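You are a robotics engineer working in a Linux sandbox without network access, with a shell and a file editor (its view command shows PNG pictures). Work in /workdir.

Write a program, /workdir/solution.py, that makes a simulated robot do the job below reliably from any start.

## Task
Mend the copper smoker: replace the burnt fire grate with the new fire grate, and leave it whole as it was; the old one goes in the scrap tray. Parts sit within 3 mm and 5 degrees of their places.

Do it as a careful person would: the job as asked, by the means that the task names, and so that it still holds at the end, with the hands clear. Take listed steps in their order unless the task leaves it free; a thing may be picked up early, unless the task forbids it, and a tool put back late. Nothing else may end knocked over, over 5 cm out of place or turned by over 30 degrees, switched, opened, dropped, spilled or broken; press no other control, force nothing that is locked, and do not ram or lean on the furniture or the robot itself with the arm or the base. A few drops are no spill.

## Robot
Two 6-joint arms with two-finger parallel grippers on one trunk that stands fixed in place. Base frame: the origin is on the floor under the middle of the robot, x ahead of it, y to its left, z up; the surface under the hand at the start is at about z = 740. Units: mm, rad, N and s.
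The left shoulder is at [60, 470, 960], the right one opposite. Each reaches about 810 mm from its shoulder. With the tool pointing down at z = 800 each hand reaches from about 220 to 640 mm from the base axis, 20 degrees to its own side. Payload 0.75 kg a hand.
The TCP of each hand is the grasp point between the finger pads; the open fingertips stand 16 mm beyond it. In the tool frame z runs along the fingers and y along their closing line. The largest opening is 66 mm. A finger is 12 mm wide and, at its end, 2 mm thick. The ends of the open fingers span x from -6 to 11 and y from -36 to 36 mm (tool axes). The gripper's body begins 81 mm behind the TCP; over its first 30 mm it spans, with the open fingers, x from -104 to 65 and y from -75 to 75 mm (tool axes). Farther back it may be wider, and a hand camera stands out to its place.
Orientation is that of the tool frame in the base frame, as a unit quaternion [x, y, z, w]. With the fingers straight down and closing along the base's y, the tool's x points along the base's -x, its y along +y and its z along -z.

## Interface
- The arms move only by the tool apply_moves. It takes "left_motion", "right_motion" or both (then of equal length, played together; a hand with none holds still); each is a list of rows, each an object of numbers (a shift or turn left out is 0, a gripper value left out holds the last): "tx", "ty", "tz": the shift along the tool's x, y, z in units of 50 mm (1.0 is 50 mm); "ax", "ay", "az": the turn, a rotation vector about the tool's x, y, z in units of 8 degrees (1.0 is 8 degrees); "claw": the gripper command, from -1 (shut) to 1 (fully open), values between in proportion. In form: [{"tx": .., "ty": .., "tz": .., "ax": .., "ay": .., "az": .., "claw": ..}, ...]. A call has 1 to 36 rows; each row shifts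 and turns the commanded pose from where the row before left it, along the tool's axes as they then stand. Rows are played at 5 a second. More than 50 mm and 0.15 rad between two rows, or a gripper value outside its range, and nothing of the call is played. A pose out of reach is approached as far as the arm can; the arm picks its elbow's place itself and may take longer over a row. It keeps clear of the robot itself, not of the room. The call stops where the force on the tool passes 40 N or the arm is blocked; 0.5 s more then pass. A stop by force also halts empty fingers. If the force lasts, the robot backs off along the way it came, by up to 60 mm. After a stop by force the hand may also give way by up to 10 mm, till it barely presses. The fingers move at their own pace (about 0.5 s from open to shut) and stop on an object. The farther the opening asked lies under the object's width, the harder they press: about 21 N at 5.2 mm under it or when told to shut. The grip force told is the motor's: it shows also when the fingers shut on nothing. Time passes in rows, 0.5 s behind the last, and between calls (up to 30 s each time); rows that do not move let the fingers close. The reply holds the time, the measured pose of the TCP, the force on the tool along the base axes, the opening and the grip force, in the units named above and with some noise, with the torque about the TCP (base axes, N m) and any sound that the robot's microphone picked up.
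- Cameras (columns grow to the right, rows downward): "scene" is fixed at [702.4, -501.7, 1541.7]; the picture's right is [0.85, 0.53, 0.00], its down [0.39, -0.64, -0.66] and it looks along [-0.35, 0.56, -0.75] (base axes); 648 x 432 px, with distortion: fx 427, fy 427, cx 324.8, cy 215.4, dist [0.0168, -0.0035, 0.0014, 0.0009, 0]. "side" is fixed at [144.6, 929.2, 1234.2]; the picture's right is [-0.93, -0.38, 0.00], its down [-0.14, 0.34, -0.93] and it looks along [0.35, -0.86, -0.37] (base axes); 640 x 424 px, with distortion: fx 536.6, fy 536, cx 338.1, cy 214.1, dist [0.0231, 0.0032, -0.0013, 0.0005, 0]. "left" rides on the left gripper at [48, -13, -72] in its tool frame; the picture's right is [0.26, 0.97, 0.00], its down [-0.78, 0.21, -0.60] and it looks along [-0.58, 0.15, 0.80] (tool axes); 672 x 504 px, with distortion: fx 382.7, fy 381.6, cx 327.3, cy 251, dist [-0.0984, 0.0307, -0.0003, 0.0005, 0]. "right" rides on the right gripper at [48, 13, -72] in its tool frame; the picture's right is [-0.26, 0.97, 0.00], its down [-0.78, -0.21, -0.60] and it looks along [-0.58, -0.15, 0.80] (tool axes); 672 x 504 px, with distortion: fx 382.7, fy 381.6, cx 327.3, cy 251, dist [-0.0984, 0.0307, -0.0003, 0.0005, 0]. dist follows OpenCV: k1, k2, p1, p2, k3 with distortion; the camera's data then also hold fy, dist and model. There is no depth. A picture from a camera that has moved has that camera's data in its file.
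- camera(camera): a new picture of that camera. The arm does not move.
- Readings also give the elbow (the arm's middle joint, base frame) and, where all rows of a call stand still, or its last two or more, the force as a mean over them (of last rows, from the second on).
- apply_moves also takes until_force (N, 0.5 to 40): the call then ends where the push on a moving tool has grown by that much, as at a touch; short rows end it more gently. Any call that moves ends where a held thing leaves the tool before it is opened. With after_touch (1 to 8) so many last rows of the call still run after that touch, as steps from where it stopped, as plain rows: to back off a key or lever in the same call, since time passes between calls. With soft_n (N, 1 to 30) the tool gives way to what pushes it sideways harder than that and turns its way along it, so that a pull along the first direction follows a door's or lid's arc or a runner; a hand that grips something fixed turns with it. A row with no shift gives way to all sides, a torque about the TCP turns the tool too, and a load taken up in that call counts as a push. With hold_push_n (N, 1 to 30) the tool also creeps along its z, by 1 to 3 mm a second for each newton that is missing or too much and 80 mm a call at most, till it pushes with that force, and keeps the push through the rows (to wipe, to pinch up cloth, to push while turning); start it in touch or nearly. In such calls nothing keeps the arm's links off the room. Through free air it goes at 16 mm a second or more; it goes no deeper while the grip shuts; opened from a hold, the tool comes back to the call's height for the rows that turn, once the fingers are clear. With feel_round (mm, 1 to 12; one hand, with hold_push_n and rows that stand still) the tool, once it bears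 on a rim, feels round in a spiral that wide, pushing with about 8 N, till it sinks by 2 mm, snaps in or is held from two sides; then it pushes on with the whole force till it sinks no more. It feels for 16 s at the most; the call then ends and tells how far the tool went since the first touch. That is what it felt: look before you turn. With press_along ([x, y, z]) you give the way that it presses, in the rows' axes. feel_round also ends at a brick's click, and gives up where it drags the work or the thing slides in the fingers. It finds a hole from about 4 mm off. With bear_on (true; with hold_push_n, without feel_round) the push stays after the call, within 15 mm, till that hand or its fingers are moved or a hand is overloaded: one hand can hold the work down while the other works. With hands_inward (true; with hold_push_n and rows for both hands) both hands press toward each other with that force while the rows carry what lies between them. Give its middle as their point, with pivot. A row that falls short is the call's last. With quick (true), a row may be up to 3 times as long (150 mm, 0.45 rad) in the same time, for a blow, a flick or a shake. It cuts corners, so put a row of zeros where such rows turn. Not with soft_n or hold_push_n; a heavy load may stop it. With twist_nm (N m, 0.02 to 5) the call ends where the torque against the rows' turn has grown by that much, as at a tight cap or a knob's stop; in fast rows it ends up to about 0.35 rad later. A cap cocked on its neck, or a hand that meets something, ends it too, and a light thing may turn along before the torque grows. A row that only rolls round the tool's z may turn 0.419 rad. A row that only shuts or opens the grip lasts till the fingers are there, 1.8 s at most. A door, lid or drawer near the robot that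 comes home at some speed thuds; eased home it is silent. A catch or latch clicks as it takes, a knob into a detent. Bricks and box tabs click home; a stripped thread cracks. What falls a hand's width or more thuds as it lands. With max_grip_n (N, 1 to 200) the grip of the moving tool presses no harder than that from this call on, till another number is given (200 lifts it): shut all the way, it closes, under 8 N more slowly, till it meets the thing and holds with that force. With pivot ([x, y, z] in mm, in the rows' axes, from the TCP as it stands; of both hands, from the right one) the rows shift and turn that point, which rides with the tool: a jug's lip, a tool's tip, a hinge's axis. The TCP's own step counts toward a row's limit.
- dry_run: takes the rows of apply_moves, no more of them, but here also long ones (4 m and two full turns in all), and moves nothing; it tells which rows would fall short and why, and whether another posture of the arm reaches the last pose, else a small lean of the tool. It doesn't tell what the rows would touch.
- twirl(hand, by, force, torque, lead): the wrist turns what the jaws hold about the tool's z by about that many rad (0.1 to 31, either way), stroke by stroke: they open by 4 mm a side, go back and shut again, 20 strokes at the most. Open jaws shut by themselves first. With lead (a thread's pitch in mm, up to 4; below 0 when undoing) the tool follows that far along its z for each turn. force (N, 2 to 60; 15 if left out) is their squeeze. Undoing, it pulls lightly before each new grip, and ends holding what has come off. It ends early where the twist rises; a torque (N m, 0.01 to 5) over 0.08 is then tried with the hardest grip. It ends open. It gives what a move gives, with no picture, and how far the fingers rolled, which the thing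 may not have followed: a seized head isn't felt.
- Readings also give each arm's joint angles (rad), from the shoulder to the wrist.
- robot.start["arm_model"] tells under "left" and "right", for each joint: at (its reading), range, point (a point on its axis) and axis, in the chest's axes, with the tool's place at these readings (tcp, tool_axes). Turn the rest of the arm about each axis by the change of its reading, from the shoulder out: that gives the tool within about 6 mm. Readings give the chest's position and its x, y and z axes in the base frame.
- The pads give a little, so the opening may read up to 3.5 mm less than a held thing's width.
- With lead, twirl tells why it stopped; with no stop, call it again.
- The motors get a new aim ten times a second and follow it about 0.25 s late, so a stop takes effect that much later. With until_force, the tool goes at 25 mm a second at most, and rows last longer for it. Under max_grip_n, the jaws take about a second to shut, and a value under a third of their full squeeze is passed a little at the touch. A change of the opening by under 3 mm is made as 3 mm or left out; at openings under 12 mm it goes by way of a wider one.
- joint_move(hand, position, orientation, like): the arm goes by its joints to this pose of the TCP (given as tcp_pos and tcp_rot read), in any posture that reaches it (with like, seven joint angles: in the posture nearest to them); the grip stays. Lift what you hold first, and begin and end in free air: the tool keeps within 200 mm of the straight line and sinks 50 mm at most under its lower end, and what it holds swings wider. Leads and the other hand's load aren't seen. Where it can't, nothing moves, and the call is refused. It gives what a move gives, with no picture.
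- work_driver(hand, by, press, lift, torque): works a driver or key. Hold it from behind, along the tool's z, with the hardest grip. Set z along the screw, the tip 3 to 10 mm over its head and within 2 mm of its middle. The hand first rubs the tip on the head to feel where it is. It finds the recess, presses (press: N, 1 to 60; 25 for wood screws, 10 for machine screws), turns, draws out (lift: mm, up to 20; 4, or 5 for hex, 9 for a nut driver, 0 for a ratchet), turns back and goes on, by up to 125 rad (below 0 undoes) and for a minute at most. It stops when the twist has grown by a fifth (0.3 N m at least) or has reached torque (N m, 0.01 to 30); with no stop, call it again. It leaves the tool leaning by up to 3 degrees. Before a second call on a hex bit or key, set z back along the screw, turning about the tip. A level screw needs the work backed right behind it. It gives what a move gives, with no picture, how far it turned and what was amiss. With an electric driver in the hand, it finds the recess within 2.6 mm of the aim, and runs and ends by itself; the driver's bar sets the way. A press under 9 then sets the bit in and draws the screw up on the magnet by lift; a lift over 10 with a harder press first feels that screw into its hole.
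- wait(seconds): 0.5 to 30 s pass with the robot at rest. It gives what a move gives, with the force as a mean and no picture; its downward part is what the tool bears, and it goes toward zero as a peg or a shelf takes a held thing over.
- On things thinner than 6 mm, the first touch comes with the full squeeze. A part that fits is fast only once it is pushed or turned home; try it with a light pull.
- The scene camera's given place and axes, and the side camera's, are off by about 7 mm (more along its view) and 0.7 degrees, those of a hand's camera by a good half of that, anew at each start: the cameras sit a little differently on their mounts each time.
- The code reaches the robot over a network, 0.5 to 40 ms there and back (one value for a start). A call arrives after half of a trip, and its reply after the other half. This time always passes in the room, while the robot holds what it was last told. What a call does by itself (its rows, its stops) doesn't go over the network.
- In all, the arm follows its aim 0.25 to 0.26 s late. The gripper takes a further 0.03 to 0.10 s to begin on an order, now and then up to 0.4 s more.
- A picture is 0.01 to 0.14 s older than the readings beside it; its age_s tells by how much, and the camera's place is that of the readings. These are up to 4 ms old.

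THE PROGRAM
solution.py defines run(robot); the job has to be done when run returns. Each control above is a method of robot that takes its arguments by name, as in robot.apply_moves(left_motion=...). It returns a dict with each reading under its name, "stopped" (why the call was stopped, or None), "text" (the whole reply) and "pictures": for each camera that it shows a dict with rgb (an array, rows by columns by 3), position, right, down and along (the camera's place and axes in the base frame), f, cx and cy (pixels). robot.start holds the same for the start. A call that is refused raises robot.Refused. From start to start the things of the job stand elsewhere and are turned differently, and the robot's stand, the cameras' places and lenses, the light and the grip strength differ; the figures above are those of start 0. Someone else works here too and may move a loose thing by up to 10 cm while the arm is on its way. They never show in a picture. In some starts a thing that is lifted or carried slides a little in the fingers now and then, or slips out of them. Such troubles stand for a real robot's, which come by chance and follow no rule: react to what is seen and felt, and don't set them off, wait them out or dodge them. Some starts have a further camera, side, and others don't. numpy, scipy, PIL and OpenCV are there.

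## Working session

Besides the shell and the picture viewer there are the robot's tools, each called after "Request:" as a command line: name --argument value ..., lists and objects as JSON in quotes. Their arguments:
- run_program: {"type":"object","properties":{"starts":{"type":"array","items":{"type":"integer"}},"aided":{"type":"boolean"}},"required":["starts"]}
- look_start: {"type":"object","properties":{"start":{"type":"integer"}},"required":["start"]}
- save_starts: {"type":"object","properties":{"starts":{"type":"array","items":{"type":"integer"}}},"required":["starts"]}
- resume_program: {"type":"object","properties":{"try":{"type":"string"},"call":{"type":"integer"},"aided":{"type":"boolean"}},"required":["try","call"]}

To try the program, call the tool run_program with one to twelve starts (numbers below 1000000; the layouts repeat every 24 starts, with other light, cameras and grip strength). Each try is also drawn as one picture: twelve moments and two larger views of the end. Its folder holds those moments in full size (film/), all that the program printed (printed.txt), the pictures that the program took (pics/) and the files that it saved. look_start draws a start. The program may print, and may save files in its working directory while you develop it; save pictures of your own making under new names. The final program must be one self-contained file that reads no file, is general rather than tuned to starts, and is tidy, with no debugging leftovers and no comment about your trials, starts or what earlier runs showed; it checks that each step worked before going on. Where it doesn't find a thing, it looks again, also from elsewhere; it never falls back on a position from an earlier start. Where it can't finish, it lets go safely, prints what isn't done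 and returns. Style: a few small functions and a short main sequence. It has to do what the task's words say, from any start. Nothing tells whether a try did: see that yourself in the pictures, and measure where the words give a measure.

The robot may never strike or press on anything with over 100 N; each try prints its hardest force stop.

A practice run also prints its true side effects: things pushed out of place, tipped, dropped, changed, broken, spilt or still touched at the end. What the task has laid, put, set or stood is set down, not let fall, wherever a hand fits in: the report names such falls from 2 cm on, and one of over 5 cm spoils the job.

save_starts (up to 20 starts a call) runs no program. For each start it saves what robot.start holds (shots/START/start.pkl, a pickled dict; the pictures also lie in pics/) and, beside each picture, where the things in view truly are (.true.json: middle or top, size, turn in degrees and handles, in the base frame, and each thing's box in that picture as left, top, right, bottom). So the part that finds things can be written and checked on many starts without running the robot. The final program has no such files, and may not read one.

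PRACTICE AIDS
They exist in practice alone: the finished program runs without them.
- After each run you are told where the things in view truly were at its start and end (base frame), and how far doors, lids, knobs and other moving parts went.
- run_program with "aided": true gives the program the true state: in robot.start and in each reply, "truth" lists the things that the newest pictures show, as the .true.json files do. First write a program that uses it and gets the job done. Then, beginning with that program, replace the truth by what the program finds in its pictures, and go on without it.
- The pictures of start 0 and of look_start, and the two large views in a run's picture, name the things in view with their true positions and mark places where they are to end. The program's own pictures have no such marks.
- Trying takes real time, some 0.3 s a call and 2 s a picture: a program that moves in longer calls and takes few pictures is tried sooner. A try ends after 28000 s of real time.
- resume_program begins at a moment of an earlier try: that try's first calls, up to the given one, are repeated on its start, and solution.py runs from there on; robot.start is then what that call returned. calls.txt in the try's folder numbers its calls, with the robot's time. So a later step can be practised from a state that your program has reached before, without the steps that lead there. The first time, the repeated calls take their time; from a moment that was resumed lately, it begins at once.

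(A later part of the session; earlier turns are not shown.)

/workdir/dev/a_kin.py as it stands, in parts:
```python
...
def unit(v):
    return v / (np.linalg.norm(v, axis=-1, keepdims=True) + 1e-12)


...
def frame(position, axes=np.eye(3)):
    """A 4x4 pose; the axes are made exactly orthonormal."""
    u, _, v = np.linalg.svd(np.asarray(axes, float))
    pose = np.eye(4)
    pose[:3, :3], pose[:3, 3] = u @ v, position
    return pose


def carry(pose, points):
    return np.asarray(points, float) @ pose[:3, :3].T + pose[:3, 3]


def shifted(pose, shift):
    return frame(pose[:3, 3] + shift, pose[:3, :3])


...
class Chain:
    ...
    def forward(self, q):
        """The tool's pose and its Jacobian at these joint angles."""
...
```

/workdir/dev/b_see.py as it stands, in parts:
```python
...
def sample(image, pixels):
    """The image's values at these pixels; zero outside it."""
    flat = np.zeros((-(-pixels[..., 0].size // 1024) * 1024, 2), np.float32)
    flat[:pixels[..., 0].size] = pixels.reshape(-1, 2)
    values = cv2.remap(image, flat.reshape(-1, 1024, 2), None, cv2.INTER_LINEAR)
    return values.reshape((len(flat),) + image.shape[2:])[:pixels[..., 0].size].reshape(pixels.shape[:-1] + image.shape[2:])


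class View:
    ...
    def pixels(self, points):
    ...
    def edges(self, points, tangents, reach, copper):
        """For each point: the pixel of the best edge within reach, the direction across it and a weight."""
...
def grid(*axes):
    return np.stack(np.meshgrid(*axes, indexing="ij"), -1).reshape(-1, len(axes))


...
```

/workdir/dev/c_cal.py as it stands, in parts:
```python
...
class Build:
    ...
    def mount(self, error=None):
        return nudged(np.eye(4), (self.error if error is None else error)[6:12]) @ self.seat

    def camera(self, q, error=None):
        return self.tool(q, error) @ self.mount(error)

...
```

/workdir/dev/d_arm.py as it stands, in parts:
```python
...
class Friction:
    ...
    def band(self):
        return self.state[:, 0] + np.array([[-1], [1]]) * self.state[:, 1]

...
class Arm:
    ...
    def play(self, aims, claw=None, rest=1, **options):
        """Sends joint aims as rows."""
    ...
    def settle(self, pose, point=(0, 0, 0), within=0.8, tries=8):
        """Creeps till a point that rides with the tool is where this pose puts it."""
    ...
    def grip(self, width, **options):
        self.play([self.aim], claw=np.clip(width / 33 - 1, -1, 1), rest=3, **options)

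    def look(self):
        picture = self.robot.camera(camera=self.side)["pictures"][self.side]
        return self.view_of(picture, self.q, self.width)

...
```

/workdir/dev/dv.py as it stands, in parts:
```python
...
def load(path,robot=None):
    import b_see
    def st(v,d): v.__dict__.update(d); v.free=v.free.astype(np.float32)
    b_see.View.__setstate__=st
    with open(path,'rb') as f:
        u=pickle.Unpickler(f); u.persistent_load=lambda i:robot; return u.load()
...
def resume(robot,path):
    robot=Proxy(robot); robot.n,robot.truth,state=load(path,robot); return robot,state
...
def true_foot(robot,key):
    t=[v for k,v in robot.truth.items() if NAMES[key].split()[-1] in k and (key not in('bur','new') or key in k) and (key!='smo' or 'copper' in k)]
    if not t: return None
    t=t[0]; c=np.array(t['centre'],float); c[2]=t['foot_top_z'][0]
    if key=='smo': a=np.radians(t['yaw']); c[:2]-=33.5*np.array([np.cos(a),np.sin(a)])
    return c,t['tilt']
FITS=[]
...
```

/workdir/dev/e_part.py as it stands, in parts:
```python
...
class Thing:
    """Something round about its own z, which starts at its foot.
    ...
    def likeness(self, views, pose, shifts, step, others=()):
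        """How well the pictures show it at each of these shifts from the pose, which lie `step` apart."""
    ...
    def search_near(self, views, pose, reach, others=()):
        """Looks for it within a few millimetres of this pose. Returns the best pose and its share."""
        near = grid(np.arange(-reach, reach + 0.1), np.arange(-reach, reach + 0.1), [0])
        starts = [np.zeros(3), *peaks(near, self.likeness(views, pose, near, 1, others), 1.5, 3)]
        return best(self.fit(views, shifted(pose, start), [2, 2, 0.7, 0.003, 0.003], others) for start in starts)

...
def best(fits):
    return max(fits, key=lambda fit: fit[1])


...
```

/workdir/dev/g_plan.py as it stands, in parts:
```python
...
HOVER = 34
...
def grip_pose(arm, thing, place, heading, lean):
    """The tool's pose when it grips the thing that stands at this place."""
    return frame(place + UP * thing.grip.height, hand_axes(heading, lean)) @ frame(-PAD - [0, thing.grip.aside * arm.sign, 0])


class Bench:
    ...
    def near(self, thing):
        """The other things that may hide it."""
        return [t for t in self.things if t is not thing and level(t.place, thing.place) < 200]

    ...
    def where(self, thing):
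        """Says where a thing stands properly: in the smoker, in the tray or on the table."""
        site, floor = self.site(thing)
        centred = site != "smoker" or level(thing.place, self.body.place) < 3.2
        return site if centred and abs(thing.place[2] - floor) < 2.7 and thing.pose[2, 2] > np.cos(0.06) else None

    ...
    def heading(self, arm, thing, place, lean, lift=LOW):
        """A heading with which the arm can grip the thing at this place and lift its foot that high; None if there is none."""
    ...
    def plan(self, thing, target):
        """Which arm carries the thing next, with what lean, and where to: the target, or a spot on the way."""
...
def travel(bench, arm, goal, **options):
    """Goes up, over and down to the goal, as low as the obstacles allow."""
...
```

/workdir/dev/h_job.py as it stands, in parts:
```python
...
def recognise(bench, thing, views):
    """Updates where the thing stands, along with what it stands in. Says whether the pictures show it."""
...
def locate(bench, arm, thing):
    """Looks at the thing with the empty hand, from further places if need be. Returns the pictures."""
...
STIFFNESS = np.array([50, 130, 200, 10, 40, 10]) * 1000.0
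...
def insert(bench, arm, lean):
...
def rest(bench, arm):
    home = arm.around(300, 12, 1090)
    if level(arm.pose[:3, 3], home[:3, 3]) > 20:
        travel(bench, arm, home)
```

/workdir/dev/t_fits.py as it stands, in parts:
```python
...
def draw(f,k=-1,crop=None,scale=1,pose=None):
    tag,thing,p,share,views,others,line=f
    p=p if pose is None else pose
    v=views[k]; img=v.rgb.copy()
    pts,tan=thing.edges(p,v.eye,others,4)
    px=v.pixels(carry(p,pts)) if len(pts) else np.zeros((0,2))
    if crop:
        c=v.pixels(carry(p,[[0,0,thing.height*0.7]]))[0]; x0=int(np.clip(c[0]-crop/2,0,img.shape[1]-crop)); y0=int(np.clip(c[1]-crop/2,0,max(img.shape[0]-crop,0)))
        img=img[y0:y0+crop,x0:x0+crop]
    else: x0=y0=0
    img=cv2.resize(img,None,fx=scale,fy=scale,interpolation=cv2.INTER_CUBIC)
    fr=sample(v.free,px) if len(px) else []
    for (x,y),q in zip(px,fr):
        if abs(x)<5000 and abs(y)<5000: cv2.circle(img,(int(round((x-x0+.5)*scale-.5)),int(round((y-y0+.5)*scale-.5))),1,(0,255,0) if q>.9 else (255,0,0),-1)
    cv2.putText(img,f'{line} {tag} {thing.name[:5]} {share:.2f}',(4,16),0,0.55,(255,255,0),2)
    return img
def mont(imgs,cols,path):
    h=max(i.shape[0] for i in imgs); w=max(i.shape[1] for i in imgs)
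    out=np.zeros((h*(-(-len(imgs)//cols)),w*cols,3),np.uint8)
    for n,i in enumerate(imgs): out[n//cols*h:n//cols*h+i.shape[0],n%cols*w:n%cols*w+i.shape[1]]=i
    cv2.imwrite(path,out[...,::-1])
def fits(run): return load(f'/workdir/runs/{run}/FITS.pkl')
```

```bash
cd /workdir/dev; python3 - <<'E'
from dv import *
import glob,json
from h_job import *
for r in ['016_start24','016_start26','016_start27','016_start28','015_start1']:
    cks=sorted(glob.glob(f'/workdir/runs/{r}/ck*.pkl'),key=lambda s:int(s.split('ck')[-1][:-4]))
    n,tr,_=load(cks[-1])
    print(r,{k[:12]:v['size'] for k,v in tr.items() if 'leaf' not in k and 'tin' not in k})
import collections
for s in range(40):
    st=pickle.load(open(f'/workdir/shots/{s}/start.pkl','rb'))
    d={}
    for f in glob.glob(f'/workdir/shots/{s}/**/*.true.json',recursive=True):
        j=json.load(open(f))
        for t in (j if isinstance(j,list) else j['things']):
            if 'size' in t: d[t['name']]=t['size']
    print(s,[d.get(k) for k in ('copper smoker','smoker funnel top','new fire grate','spark screen','scrap tray')])
E
```

```text
016_start24 {'copper smoke': [169.0, 102.0, 135.0], 'new fire gra': [78.0, 78.0, 140.0], 'smoker funne': [91.0, 91.0, 114.0], 'scrap tray': [130.0, 190.0, 35.0], 'fuel cartrid': [56.0, 56.0, 130.0], 'spark screen': [64.0, 62.0, 28.0], 'steel fire l': [76.0, 76.0, 112.0], 'burnt fire g': [78.0, 78.0, 140.0]}
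016_start26 {'copper smoke': [169.0, 102.0, 135.0], 'new fire gra': [78.0, 78.0, 140.0], 'smoker funne': [91.0, 91.0, 114.0], 'scrap tray': [130.0, 190.0, 35.0], 'spark screen': [64.0, 62.0, 28.0], 'fuel cartrid': [56.0, 56.0, 130.0], 'steel fire l': [76.0, 76.0, 112.0], 'burnt fire g': [78.0, 78.0, 140.0]}
016_start27 {'copper smoke': [169.0, 102.0, 135.0], 'new fire gra': [78.0, 78.0, 140.0], 'spark screen': [64.0, 62.0, 28.0], 'smoker funne': [91.0, 91.0, 114.0], 'scrap tray': [130.0, 190.0, 35.0], 'fuel cartrid': [56.0, 56.0, 130.0], 'steel fire l': [76.0, 76.0, 112.0], 'burnt fire g': [78.0, 78.0, 140.0]}
016_start28 {'copper smoke': [169.0, 102.0, 135.0], 'new fire gra': [78.0, 78.0, 140.0], 'spark screen': [64.0, 62.0, 28.0], 'smoker funne': [91.0, 91.0, 114.0], 'scrap tray': [130.0, 190.0, 35.0], 'fuel cartrid': [56.0, 56.0, 130.0], 'steel fire l': [76.0, 76.0, 112.0], 'burnt fire g': [78.0, 78.0, 140.0]}
015_start1 {'copper smoke': [169.0, 102.0, 135.0], 'new fire gra': [78.0, 78.0, 140.0], 'spark screen': [64.0, 62.0, 28.0], 'smoker funne': [91.0, 91.0, 114.0], 'scrap tray': [130.0, 190.0, 35.0], 'fuel cartrid': [56.0, 56.0, 130.0], 'steel fire l': [76.0, 76.0, 112.0], 'burnt fire g': [78.0, 78.0, 140.0]}
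0 [[169.0, 102.0, 135.0], [91.0, 91.0, 114.0], [78.0, 78.0, 140.0], None, [130.0, 190.0, 35.0]]
1 [[169.0, 102.0, 135.0], [91.0, 91.0, 114.0], [78.0, 78.0, 140.0], [64.0, 62.0, 28.0], [130.0, 190.0, 35.0]]
2 [[169.0, 102.0, 135.0], [91.0, 91.0, 114.0], [78.0, 78.0, 140.0], [64.0, 62.0, 28.0], [130.0, 190.0, 35.0]]
3 [[169.0, 102.0, 135.0], [91.0, 91.0, 114.0], [78.0, 78.0, 140.0], [64.0, 62.0, 28.0], [130.0, 190.0, 35.0]]
4 [[169.0, 102.0, 135.0], [91.0, 91.0, 114.0], [78.0, 78.0, 140.0], [64.0, 62.0, 28.0], [130.0, 190.0, 35.0]]
5 [[169.0, 102.0, 135.0], [91.0, 91.0, 114.0], [78.0, 78.0, 140.0], [64.0, 62.0, 28.0], [130.0, 190.0, 35.0]]
6 [[169.0, 102.0, 135.0], [91.0, 91.0, 114.0], [78.0, 78.0, 140.0], [64.0, 62.0, 28.0], [130.0, 190.0, 35.0]]
7 [[169.0, 102.0, 135.0], [91.0, 91.0, 114.0], [78.0, 78.0, 140.0], None, [130.0, 190.0, 35.0]]
8 [[169.0, 102.0, 135.0], [91.0, 91.0, 114.0], [78.0, 78.0, 140.0], [64.0, 62.0, 28.0], [120.0, 180.0]]
9 [[169.0, 102.0, 135.0], [91.0, 91.0, 114.0], [78.0, 78.0, 140.0], None, [130.0, 190.0, 35.0]]
10 [[169.0, 102.0, 135.0], [91.0, 91.0, 114.0], [78.0, 78.0, 140.0], None, [130.0, 190.0, 35.0]]
11 [[169.0, 102.0, 135.0], [91.0, 91.0, 114.0], [78.0, 78.0, 140.0], None, [130.0, 190.0, 35.0]]
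12 [[169.0, 102.0, 135.0], [91.0, 91.0, 114.0], [78.0, 78.0, 140.0], None, [130.0, 190.0, 35.0]]
13 [[169.0, 102.0, 135.0], [91.0, 91.0, 114.0], [78.0, 78.0, 140.0], [64.0, 62.0, 28.0], [130.0, 190.0, 35.0]]
14 [[169.0, 102.0, 135.0], [91.0, 91.0, 114.0], [78.0, 78.0, 140.0], None, [130.0, 190.0, 35.0]]
15 [[169.0, 102.0, 135.0], [91.0, 91.0, 114.0], [78.0, 78.0, 140.0], None, [130.0, 190.0, 35.0]]
16 [[169.0, 102.0, 135.0], [91.0, 91.0, 114.0], [78.0, 78.0, 140.0], None, [130.0, 190.0, 35.0]]
17 [[169.0, 102.0, 135.0], [91.0, 91.0, 114.0], [78.0, 78.0, 140.0], None, [130.0, 190.0, 35.0]]
18 [[169.0, 102.0, 135.0], [91.0, 91.0, 114.0], [78.0, 78.0, 140.0], None, [130.0, 190.0, 35.0]]
19 [[169.0, 102.0, 135.0], [91.0, 91.0, 114.0], [78.0, 78.0, 140.0], None, [130.0, 190.0, 35.0]]
20 [[169.0, 102.0, 135.0], [91.0, 91.0, 114.0], [78.0, 78.0, 140.0], None, [120.0, 180.0]]
21 [[169.0, 102.0, 135.0], [91.0, 91.0, 114.0], [78.0, 78.0, 140.0], [64.0, 62.0, 28.0], [130.0, 190.0, 35.0]]
22 [[169.0, 102.0, 135.0], [91.0, 91.0, 114.0], [78.0, 78.0, 140.0], None, [130.0, 190.0, 35.0]]
23 [[169.0, 102.0, 135.0], [91.0, 91.0, 114.0], [78.0, 78.0, 140.0], None, [130.0, 190.0, 35.0]]
24 [[169.0, 102.0, 135.0], [91.0, 91.0, 114.0], [78.0, 78.0, 140.0], None, [130.0, 190.0, 35.0]]
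25 [[169.0, 102.0, 135.0], [91.0, 91.0, 114.0], [78.0, 78.0, 140.0], None, [130.0, 190.0, 35.0]]
26 [[169.0, 102.0, 135.0], [91.0, 91.0, 114.0], [78.0, 78.0, 140.0], None, [130.0, 190.0, 35.0]]
27 [[169.0, 102.0, 135.0], [91.0, 91.0, 114.0], [78.0, 78.0, 140.0], [64.0, 62.0, 28.0], [130.0, 190.0, 35.0]]
28 [[169.0, 102.0, 135.0], [91.0, 91.0, 114.0], [78.0, 78.0, 140.0], [64.0, 62.0, 28.0], [130.0, 190.0, 35.0]]
29 [[169.0, 102.0, 135.0], [91.0, 91.0, 114.0], [78.0, 78.0, 140.0], [64.0, 62.0, 28.0], [130.0, 190.0, 35.0]]
30 [[169.0, 102.0, 135.0], [91.0, 91.0, 114.0], [78.0, 78.0, 140.0], [64.0, 62.0, 28.0], [120.0, 180.0]]
31 [[169.0, 102.0, 135.0], [91.0, 91.0, 114.0], [78.0, 78.0, 140.0], None, [130.0, 190.0, 35.0]]
32 [[169.0, 102.0, 135.0], [91.0, 91.0, 114.0], [78.0, 78.0, 140.0], [64.0, 62.0, 28.0], [130.0, 190.0, 35.0]]
33 [[169.0, 102.0, 135.0], [91.0, 91.0, 114.0], [78.0, 78.0, 140.0], None, [130.0, 190.0, 35.0]]
34 [[169.0, 102.0, 135.0], [91.0, 91.0, 114.0], [78.0, 78.0, 140.0], None, [130.0, 190.0, 35.0]]
35 [[169.0, 102.0, 135.0], [91.0, 91.0, 114.0], [78.0, 78.0, 140.0], None, [130.0, 190.0, 35.0]]
36 [[169.0, 102.0, 135.0], [91.0, 91.0, 114.0], [78.0, 78.0, 140.0], None, [130.0, 190.0, 35.0]]
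37 [[169.0, 102.0, 135.0], [91.0, 91.0, 114.0], [78.0, 78.0, 140.0], [64.0, 62.0, 28.0], [130.0, 190.0, 35.0]]
38 [[169.0, 102.0, 135.0], [91.0, 91.0, 114.0], [78.0, 78.0, 140.0], None, [130.0, 190.0, 35.0]]
39 [[169.0, 102.0, 135.0], [91.0, 91.0, 114.0], [78.0, 78.0, 140.0], None, [130.0, 190.0, 35.0]]
```

```bash
cd /workdir/dev; cat > t_lin.py <<'E'
from t_fits import *
cases=[]
for run in ('016_start26','016_start27','016_start28'):
    F=fits(run)
    for f in F:
        if f[1].name=='liner' and f[3]>0.4 and f[2][0,3]>200: cases.append(f)
def mk(ro,ri,bo,bi,h): 
    return Thing("liner", [(bo, 0), (ro, h), (ri, h), (bi, 0)], [(bo, 0), (ro, h), (ri, h), (bi, 0)],24,(144,120),Grip(106,37,20,1.5,15))
def ev(d):
    t=mk(*d); out=[]; dz=[]; tl=[]
    for tag,th,p,sh,views,others,line in cases:
        t.pose=th.pose
        if tag=='hold':
            q,s=best(t.fit(views,shifted(p,unit(views[0].eye-carry(p,[0,0,112]))*k),[2,2,2,.015,.015],others,106) for k in (0,2))
            tl.append(np.degrees((np.linalg.inv(views[0].tool)@q)[:2,2]))
        else:
            z=740 if p[2,3]<750 else 764
            q,s=t.search_near(views,frame([*p[:2,3],z]),2,others); dz.append(q[2,3]-z)
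        out.append((tag=='hold',s))
    out=np.array(out); print(d,'rec %.3f hold %.3f dz %.2f'%(out[out[:,0]==0,1].mean(),out[out[:,0]==1,1].mean(),np.mean(dz)),np.mean(tl,0),flush=True)
for d in [(36.8,35.15,37.8,36,112),(36.8,35.15,38,36.4,112),(36.8,35.15,36.8,35.15,112),(36.8,35.15,37.3,35.6,112),(37.7,36,37.7,36,109),(37.3,35.6,37.3,35.6,110.5),(37,35.3,37,35.3,112),(37,35.3,38,35.3,112)]: ev(d)
E
OMP_NUM_THREADS=2 python3 t_lin.py
```

```text
(36.8, 35.15, 37.8, 36, 112) rec 0.561 hold 0.742 dz 0.02 [0.48 0.31]
(36.8, 35.15, 38, 36.4, 112) rec 0.542 hold 0.686 dz 0.10 [0.44 0.32]
(36.8, 35.15, 36.8, 35.15, 112) rec 0.559 hold 0.647 dz 0.08 [0.29 0.23]
(36.8, 35.15, 37.3, 35.6, 112) rec 0.585 hold 0.740 dz -0.02 [0.47 0.21]
(37.7, 36, 37.7, 36, 109) rec 0.530 hold 0.572 dz 0.14 [0.53 0.5 ]
(37.3, 35.6, 37.3, 35.6, 110.5) rec 0.561 hold 0.671 dz 0.07 [0.3 0.4]
(37, 35.3, 37, 35.3, 112) rec 0.574 hold 0.672 dz -0.15 [0.29 0.25]
(37, 35.3, 38, 35.3, 112) rec 0.587 hold 0.787 dz -0.07 [0.58 0.12]
```

```bash
cd /workdir/dev; cat >> t_fits.py <<'E'
def draw2(f,thing,p,k=-1,crop=260,scale=2.5):
    tag,th,_,share,views,others,line=f
    v=views[k]; img=v.rgb.copy()
    pts,tan=thing.edges(p,v.eye,others,3)
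    found,ac,w=v.edges(carry(p,pts),tan@p[:3,:3].T,2,thing.copper); px=v.pixels(carry(p,pts)); m=((found-px)*ac).sum(1)
    c=px[sample(v.free,px)>.9].mean(0); x0=int(np.clip(c[0]-crop/2,0,img.shape[1]-crop)); y0=int(np.clip(c[1]-crop/2,0,max(img.shape[0]-crop,0)))
    img=np.uint8(255*(img[y0:y0+crop,x0:x0+crop]/255)**0.7)
    img=cv2.resize(img,None,fx=scale,fy=scale,interpolation=cv2.INTER_CUBIC)
    for (x,y),q,ww,mm in zip(px,sample(v.free,px),w,m):
        if q>.9: cv2.circle(img,(int(round((x-x0+.5)*scale-.5)),int(round((y-y0+.5)*scale-.5))),1,(0,255,0) if ww>.5 and abs(mm)<1 else (255,0,255) if ww>.5 else (255,255,0),-1)
    cv2.putText(img,f'{line} {tag} {thing.name[:5]}',(4,16),0,0.55,(255,255,0),2)
    return img
E
OMP_NUM_THREADS=2 python3 - <<'E'
from t_fits import *
def mk(ro,ri,bo,bi,h): 
    return Thing("liner", [(bo, 0), (ro, h), (ri, h), (bi, 0)], [(bo, 0), (ro, h), (ri, h), (bi, 0)],24,(144,120),Grip(106,37,20,1.5,15))
t=mk(37,35.3,38,35.3,112); imgs=[]
for run,ln in (('016_start26',54),('016_start26',110),('016_start27',114),('016_start27',46)):
    f=[f for f in fits(run) if f[6]==ln][0]; t.pose=f[1].pose
    p=f[2]; q,s=t.search_near(f[4][-1:],frame([*p[:2,3],740 if p[2,3]<750 else 764]),2,f[5]); print(s,q[:3,3])
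    imgs.append(draw2(f,t,q,crop=325,scale=2))
mont(imgs,2,'/workdir/v/f1.png')
E
```

```text
0.519775813969216 [300.22 619.77 740.15]
0.4230785942024485 [300.39 617.72 740.31]
0.7287544241693729 [299.93 581.13 740.9 ]
0.6404237790095412 [371.67 131.16 764.25]
```

View /workdir/v/f1.png

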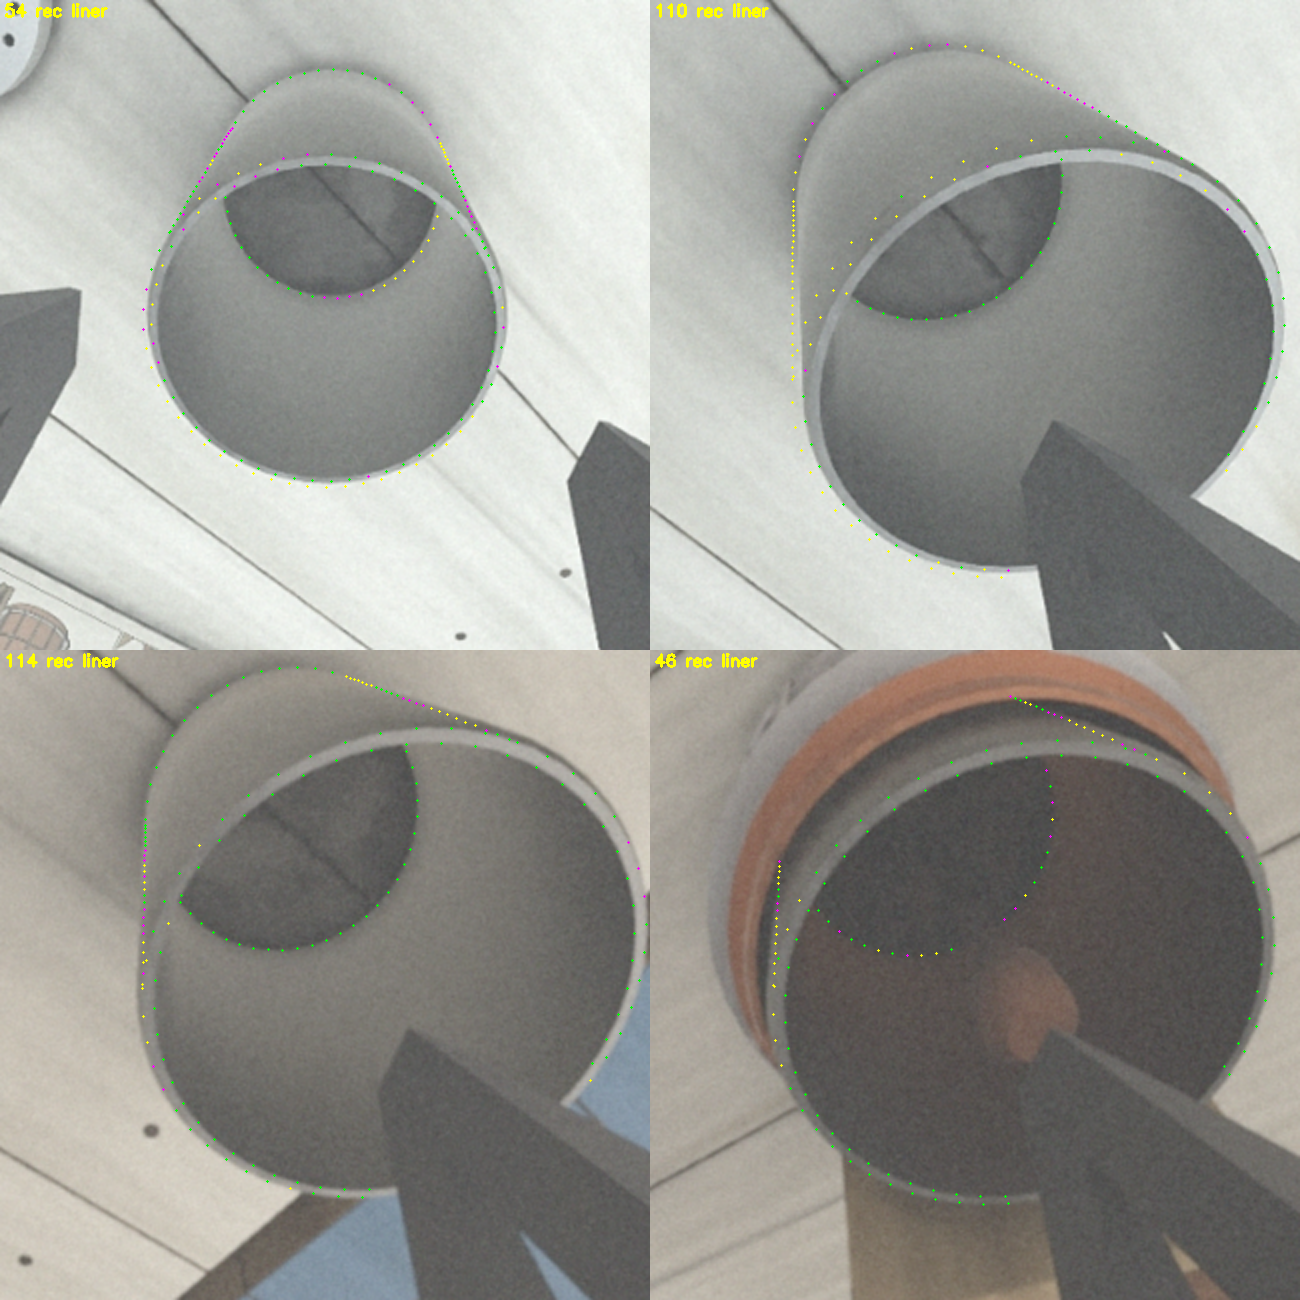

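```bash
cd /workdir/dev; cat > t_z.py <<'E'
from t_fits import *
def mk(ro,ri,bo,bi,h): 
    return Thing("liner", [(bo, 0), (ro, h), (ri, h), (bi, 0)], [(bo, 0), (ro, h), (ri, h), (bi, 0)],24,(144,120),Grip(106,37,20,1.5,15))
def deep(t,views,p,others):
    ray=carry(p,[0,0,t.height])-views[-1].eye; ray/=-ray[2]
    res=[]
    for dz in (-6,-4,-2,0,2,4):
        s=shifted(p,-ray*dz); near=grid(np.arange(-3,3.1),np.arange(-3,3.1),[0])
        s=shifted(s,near[t.likeness(views,s,near,1,others).argmax()])
        res.append(t.fit(views,s,[2,2,1.5,.003,.003],others))
    return best(res)
for run in ('016_start26','016_start27','016_start28'):
    for tag,th,p,sh,views,others,line in fits(run):
        if th.name!='liner' or tag!='rec' or p[0,3]<200: continue
        z=740 if p[2,3]<750 else 764; s=f'{run[-2:]} {line:3d} '
        for d in [(37.8,36,37.8,36,112),(37.5,35.8,37.5,35.8,112),(37,35.3,37,35.3,112),(37,35.3,38,35.3,112)]:
            t=mk(*d); t.pose=th.pose
            q,share=deep(t,views[-1:],frame([*p[:2,3],z]),others); s+=f'| {share:.2f} dz {q[2,3]-z:5.1f} '
        print(s,flush=True)
E
OMP_NUM_THREADS=2 python3 t_z.py
```

```text
26  44 | 0.64 dz  -4.0 | 0.63 dz  -2.9 | 0.55 dz  -0.8 | 0.61 dz  -1.0 
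26  46 | 0.71 dz  -3.6 | 0.69 dz  -2.9 | 0.65 dz  -1.5 | 0.71 dz  -1.4 
26  54 | 0.53 dz  -4.9 | 0.54 dz  -4.5 | 0.55 dz  -2.0 | 0.61 dz  -3.7 
26 108 | 0.50 dz  -5.2 | 0.52 dz  -4.4 | 0.54 dz  -2.4 | 0.52 dz  -2.2 
26 109 | 0.59 dz  -4.0 | 0.60 dz  -5.6 | 0.58 dz   0.1 | 0.53 dz   1.6 
26 110 | 0.54 dz  -3.8 | 0.59 dz  -3.2 | 0.66 dz  -1.8 | 0.64 dz  -2.0 
27  44 | 0.59 dz  -2.3 | 0.59 dz  -1.5 | 0.59 dz   0.4 | 0.61 dz   0.4 
27  46 | 0.68 dz  -1.8 | 0.68 dz  -1.1 | 0.63 dz   0.3 | 0.65 dz   0.3 
27  54 | 0.63 dz  -2.0 | 0.65 dz  -1.2 | 0.63 dz   1.1 | 0.67 dz   0.8 
27 113 | 0.64 dz  -1.8 | 0.63 dz  -0.6 | 0.65 dz   1.2 | 0.64 dz   1.1 
27 114 | 0.62 dz  -0.8 | 0.65 dz  -0.2 | 0.64 dz   1.2 | 0.73 dz   1.0 
28  44 | 0.64 dz  -3.5 | 0.62 dz  -2.7 | 0.63 dz  -1.0 | 0.66 dz  -0.9 
28  46 | 0.75 dz  -3.2 | 0.75 dz  -2.5 | 0.74 dz  -1.0 | 0.74 dz  -1.0 
```

```bash
cd /workdir
cat > solution.py <<'E'
import sys; sys.path.insert(0,'/workdir/dev')
from h_job import *
from dv import *
import traceback
def run(robot):
    d='/workdir/runs/016_start'+os.getcwd().split('start')[-1]
    robot,(b,_)=resume(robot,d+'/ck52.pkl')
    thing=b.layers[-1]; arm,lean,place=b.plan(thing,'table'); rest(b,b.arms[1])
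    views=locate(b,arm,thing); heading=b.heading(arm,thing,thing.place,lean)
    travel(b,arm,shifted(grip_pose(arm,thing,thing.place,heading,lean),UP*HOVER),step=15,rest=2)
    recognise(b,thing,views[-1:]+[arm.look()])
    pose=grip_pose(arm,thing,thing.place,heading,lean)
    arm.grip(thing.grip.opening); arm.go(shifted(pose,UP*20),pose,step=6); arm.settle(pose,PAD); arm.grip(0,max_grip_n=200)
    pose=arm.pose; q=arm.q; print('n',robot.n,'lag',np.degrees(arm.aim-q),'band',np.degrees(arm.friction.band))
    for force in (1,2,4,6,8,10,12,14,16):
        push=arm.chain.forward(q)[1][2]*force/STIFFNESS
        arm.play([q+np.where(push>0,*arm.friction.band[::-1])+push],rest=3)
        robot.camera(camera='scene')
        tq=arm.reply['left_ft_torque']
        print(force,gap(arm.pose,pose)*[1,1,1,57,57,57],'F',arm.force,arm.heard,true_foot(robot,'smo'),true_foot(robot,'fun'))
        if arm.heard: break
E
```

```text
(no output)
```

Request:
resume_program --try "016_start28" --call 52 --aided true

```text
start 28: the program ran to its end; ended at 127 s after 16 calls; force stops 0; side effects: cs funnel is still touched; picture: runs/017_start28/film.png
truly, at the start (base frame, mm): copper smoker middle [406.0, 158.0, 807.0], turned 0.0 degrees; new fire grate middle [424.0, -2.0, 810.0], turned 3.0 degrees; spark screen middle [373.0, 158.0, 898.0], turned 0.0 degrees; smoker funnel top middle [373.0, 158.0, 905.0], turned 0.0 degrees; scrap tray middle [434.0, -273.0, 757.0], turned -98.0 degrees
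truly, at the end (base frame, mm): copper smoker middle [406.0, 159.0, 808.0], turned 0.0 degrees; new fire grate middle [424.0, -2.0, 810.0], turned 3.0 degrees; fuel cartridge middle [372.0, 159.0, 829.0], turned 0.0 degrees; spark screen middle [372.0, 159.0, 898.0], turned 0.0 degrees; smoker funnel top middle [373.0, 159.0, 907.0], turned 0.0 degrees; scrap tray top [434.0, -273.0, 744.0], turned -98.0 degrees; scrap tray middle [434.0, -273.0, 757.0], turned -98.0 degrees; smoker leaflet middle [676.0, 450.0, 873.0], turned -86.0 degrees
n 64 lag [ 0.1  -0.28 -0.77  0.12  0.12 -0.15] band [[-0.07 -1.87 -1.03 -0.16 -0.03 -0.16]
 [ 0.11 -0.12 -0.32  0.23  0.37  0.22]]
1 [ 0.1  0.2 -0.1 -0.  -0.   0. ] F [ 1.8  -1.72 -6.21]  (array([372.5, 158. , 740. ]), 0) (array([373., 158., 848.]), 0)
  !! 67 None {'heard': 'pop'} []
2 [ 0.38  0.6   1.78  0.08 -0.08 -0.02] F [-2.36  1.88 -6.63] pop (array([372.5, 159. , 740. ]), 0) (array([373., 159., 850.]), 0)
```

```bash
cd /workdir/dev; cp -r /workdir/dev /workdir/dev_bak1; cat > t_side.py <<'E'
from t_fits import *
import copy
F=fits('016_start26'); _,_,(b,_)=load('/workdir/runs/016_start26/ck233.pkl'); arm=b.arms[0]; body=b.body
for name in ('new','lin','fue','spa','fun'):
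    f=[f for f in F if f[0]=='hold' and f[1].name[:3]==name][0]; v=copy.copy(f[4][0]); th=f[1]
    print(name); 
    for back in (-60,-20,20,60,100):
        row=[]
        for side in (-130,-105,-70,0,70,105,130):
            r=[]
            for lean in (0,0.31):
                tool=shifted(grip_pose(arm,th,body.place+UP*(th.gates[0]+20),0,lean),[-back,side,0])
                th.pose=shifted(frame(body.place),[-back,side,th.gates[0]+20]); v.pose=tool@arm.build.mount()
                p,_=body.edges(body.pose,v.eye,[th]); p0,_=body.edges(body.pose,v.eye,[])
                r.append((sample(v.free,v.pixels(carry(body.pose,p)))>.9).sum() if len(p) else 0)
            row.append('%3d/%3d'%tuple(r))
        print('  back %4d'%back,*row)
L=load('/workdir/runs/016_start27/LOG.pkl'); print([l[5] for l in L if l[5]<5])
E
OMP_NUM_THREADS=2 python3 t_side.py
```

```text
new
  back  -60  56/ 19  51/ 16  46/  0  12/  0  16/  0   0/  0   0/  0
  back  -20  92/ 43  92/ 41  48/ 21  22/  0  25/  0  42/  0  37/  0
  back   20  92/ 91  92/ 81  55/ 39  14/  0  54/ 20  66/ 30  62/ 27
  back   60  61/ 92  57/ 92  43/ 71  21/ 41  56/ 48  71/ 55  79/ 51
  back  100  36/ 87  32/ 79  24/ 71  10/ 58  40/ 92  46/ 91  51/ 91
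lin
  back  -60  33/ 19  29/ 20  24/ 17  18/  0  32/  0  18/  0   5/  0
  back  -20  46/ 25  44/ 14  51/ 11  29/  1  48/ 10  48/  0  43/  0
  back   20   8/ 30   8/ 39  16/ 21  46/ 18  77/ 23  81/ 34  68/ 32
  back   60   0/ 20   0/  0  22/  0  30/ 27  59/ 71  69/ 62  77/ 56
  back  100   0/  0   0/  0   0/  0   5/ 26  35/ 82  46/ 92  50/ 92
fue
  back  -60  54/ 18  51/  8  46/  0  26/  0  15/  0   0/  0   0/  0
  back  -20  93/ 41  94/ 39  45/ 26  35/  0  42/  0  42/  0  37/  0
  back   20  77/ 83  60/ 70  47/ 25  37/  7  48/ 16  65/ 26  62/ 22
  back   60  44/ 88  37/ 62  26/ 44   0/  7  43/ 25  60/ 50  62/ 47
  back  100  24/ 56   9/ 46   0/ 28   0/  0  20/ 49  32/ 88  36/ 92
spa
  back  -60  40/ 23  42/ 23  44/ 23  24/  4  21/  0   6/  0   0/  0
  back  -20  66/ 46  83/ 46  51/ 30  27/ 11  31/ 26  36/ 21  29/ 13
  back   20  68/ 69  57/ 82  41/ 56  18/ 32  42/ 28  41/ 40  47/ 34
  back   60  42/ 68  37/ 49  24/ 35   2/  0  36/ 48  39/ 66  29/ 56
  back  100   4/ 44   0/ 35   9/ 19   2/  3   0/ 35  14/ 51  14/ 37
fun
  back  -60  55/ 15  51/  1  20/  0   3/  0   9/  0   0/  0   0/  0
  back  -20  87/ 42  61/ 21  27/  9   2/  0  10/  0  35/  0  37/  0
  back   20  70/ 58  49/ 30  30/ 16   0/  0  30/  6  39/ 12  61/ 19
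  back   60  44/ 59  32/ 44  16/ 18   0/  0  31/ 16  48/ 21  80/ 42
  back  100  36/ 60  23/ 42   4/ 16   0/  0  22/ 41  42/ 61  51/ 85
[1.3, 1.5, 1.5, 1.5, 1.5, 1.5, 1.5, 1.9, 1.9, 1.9, 1.9]
```

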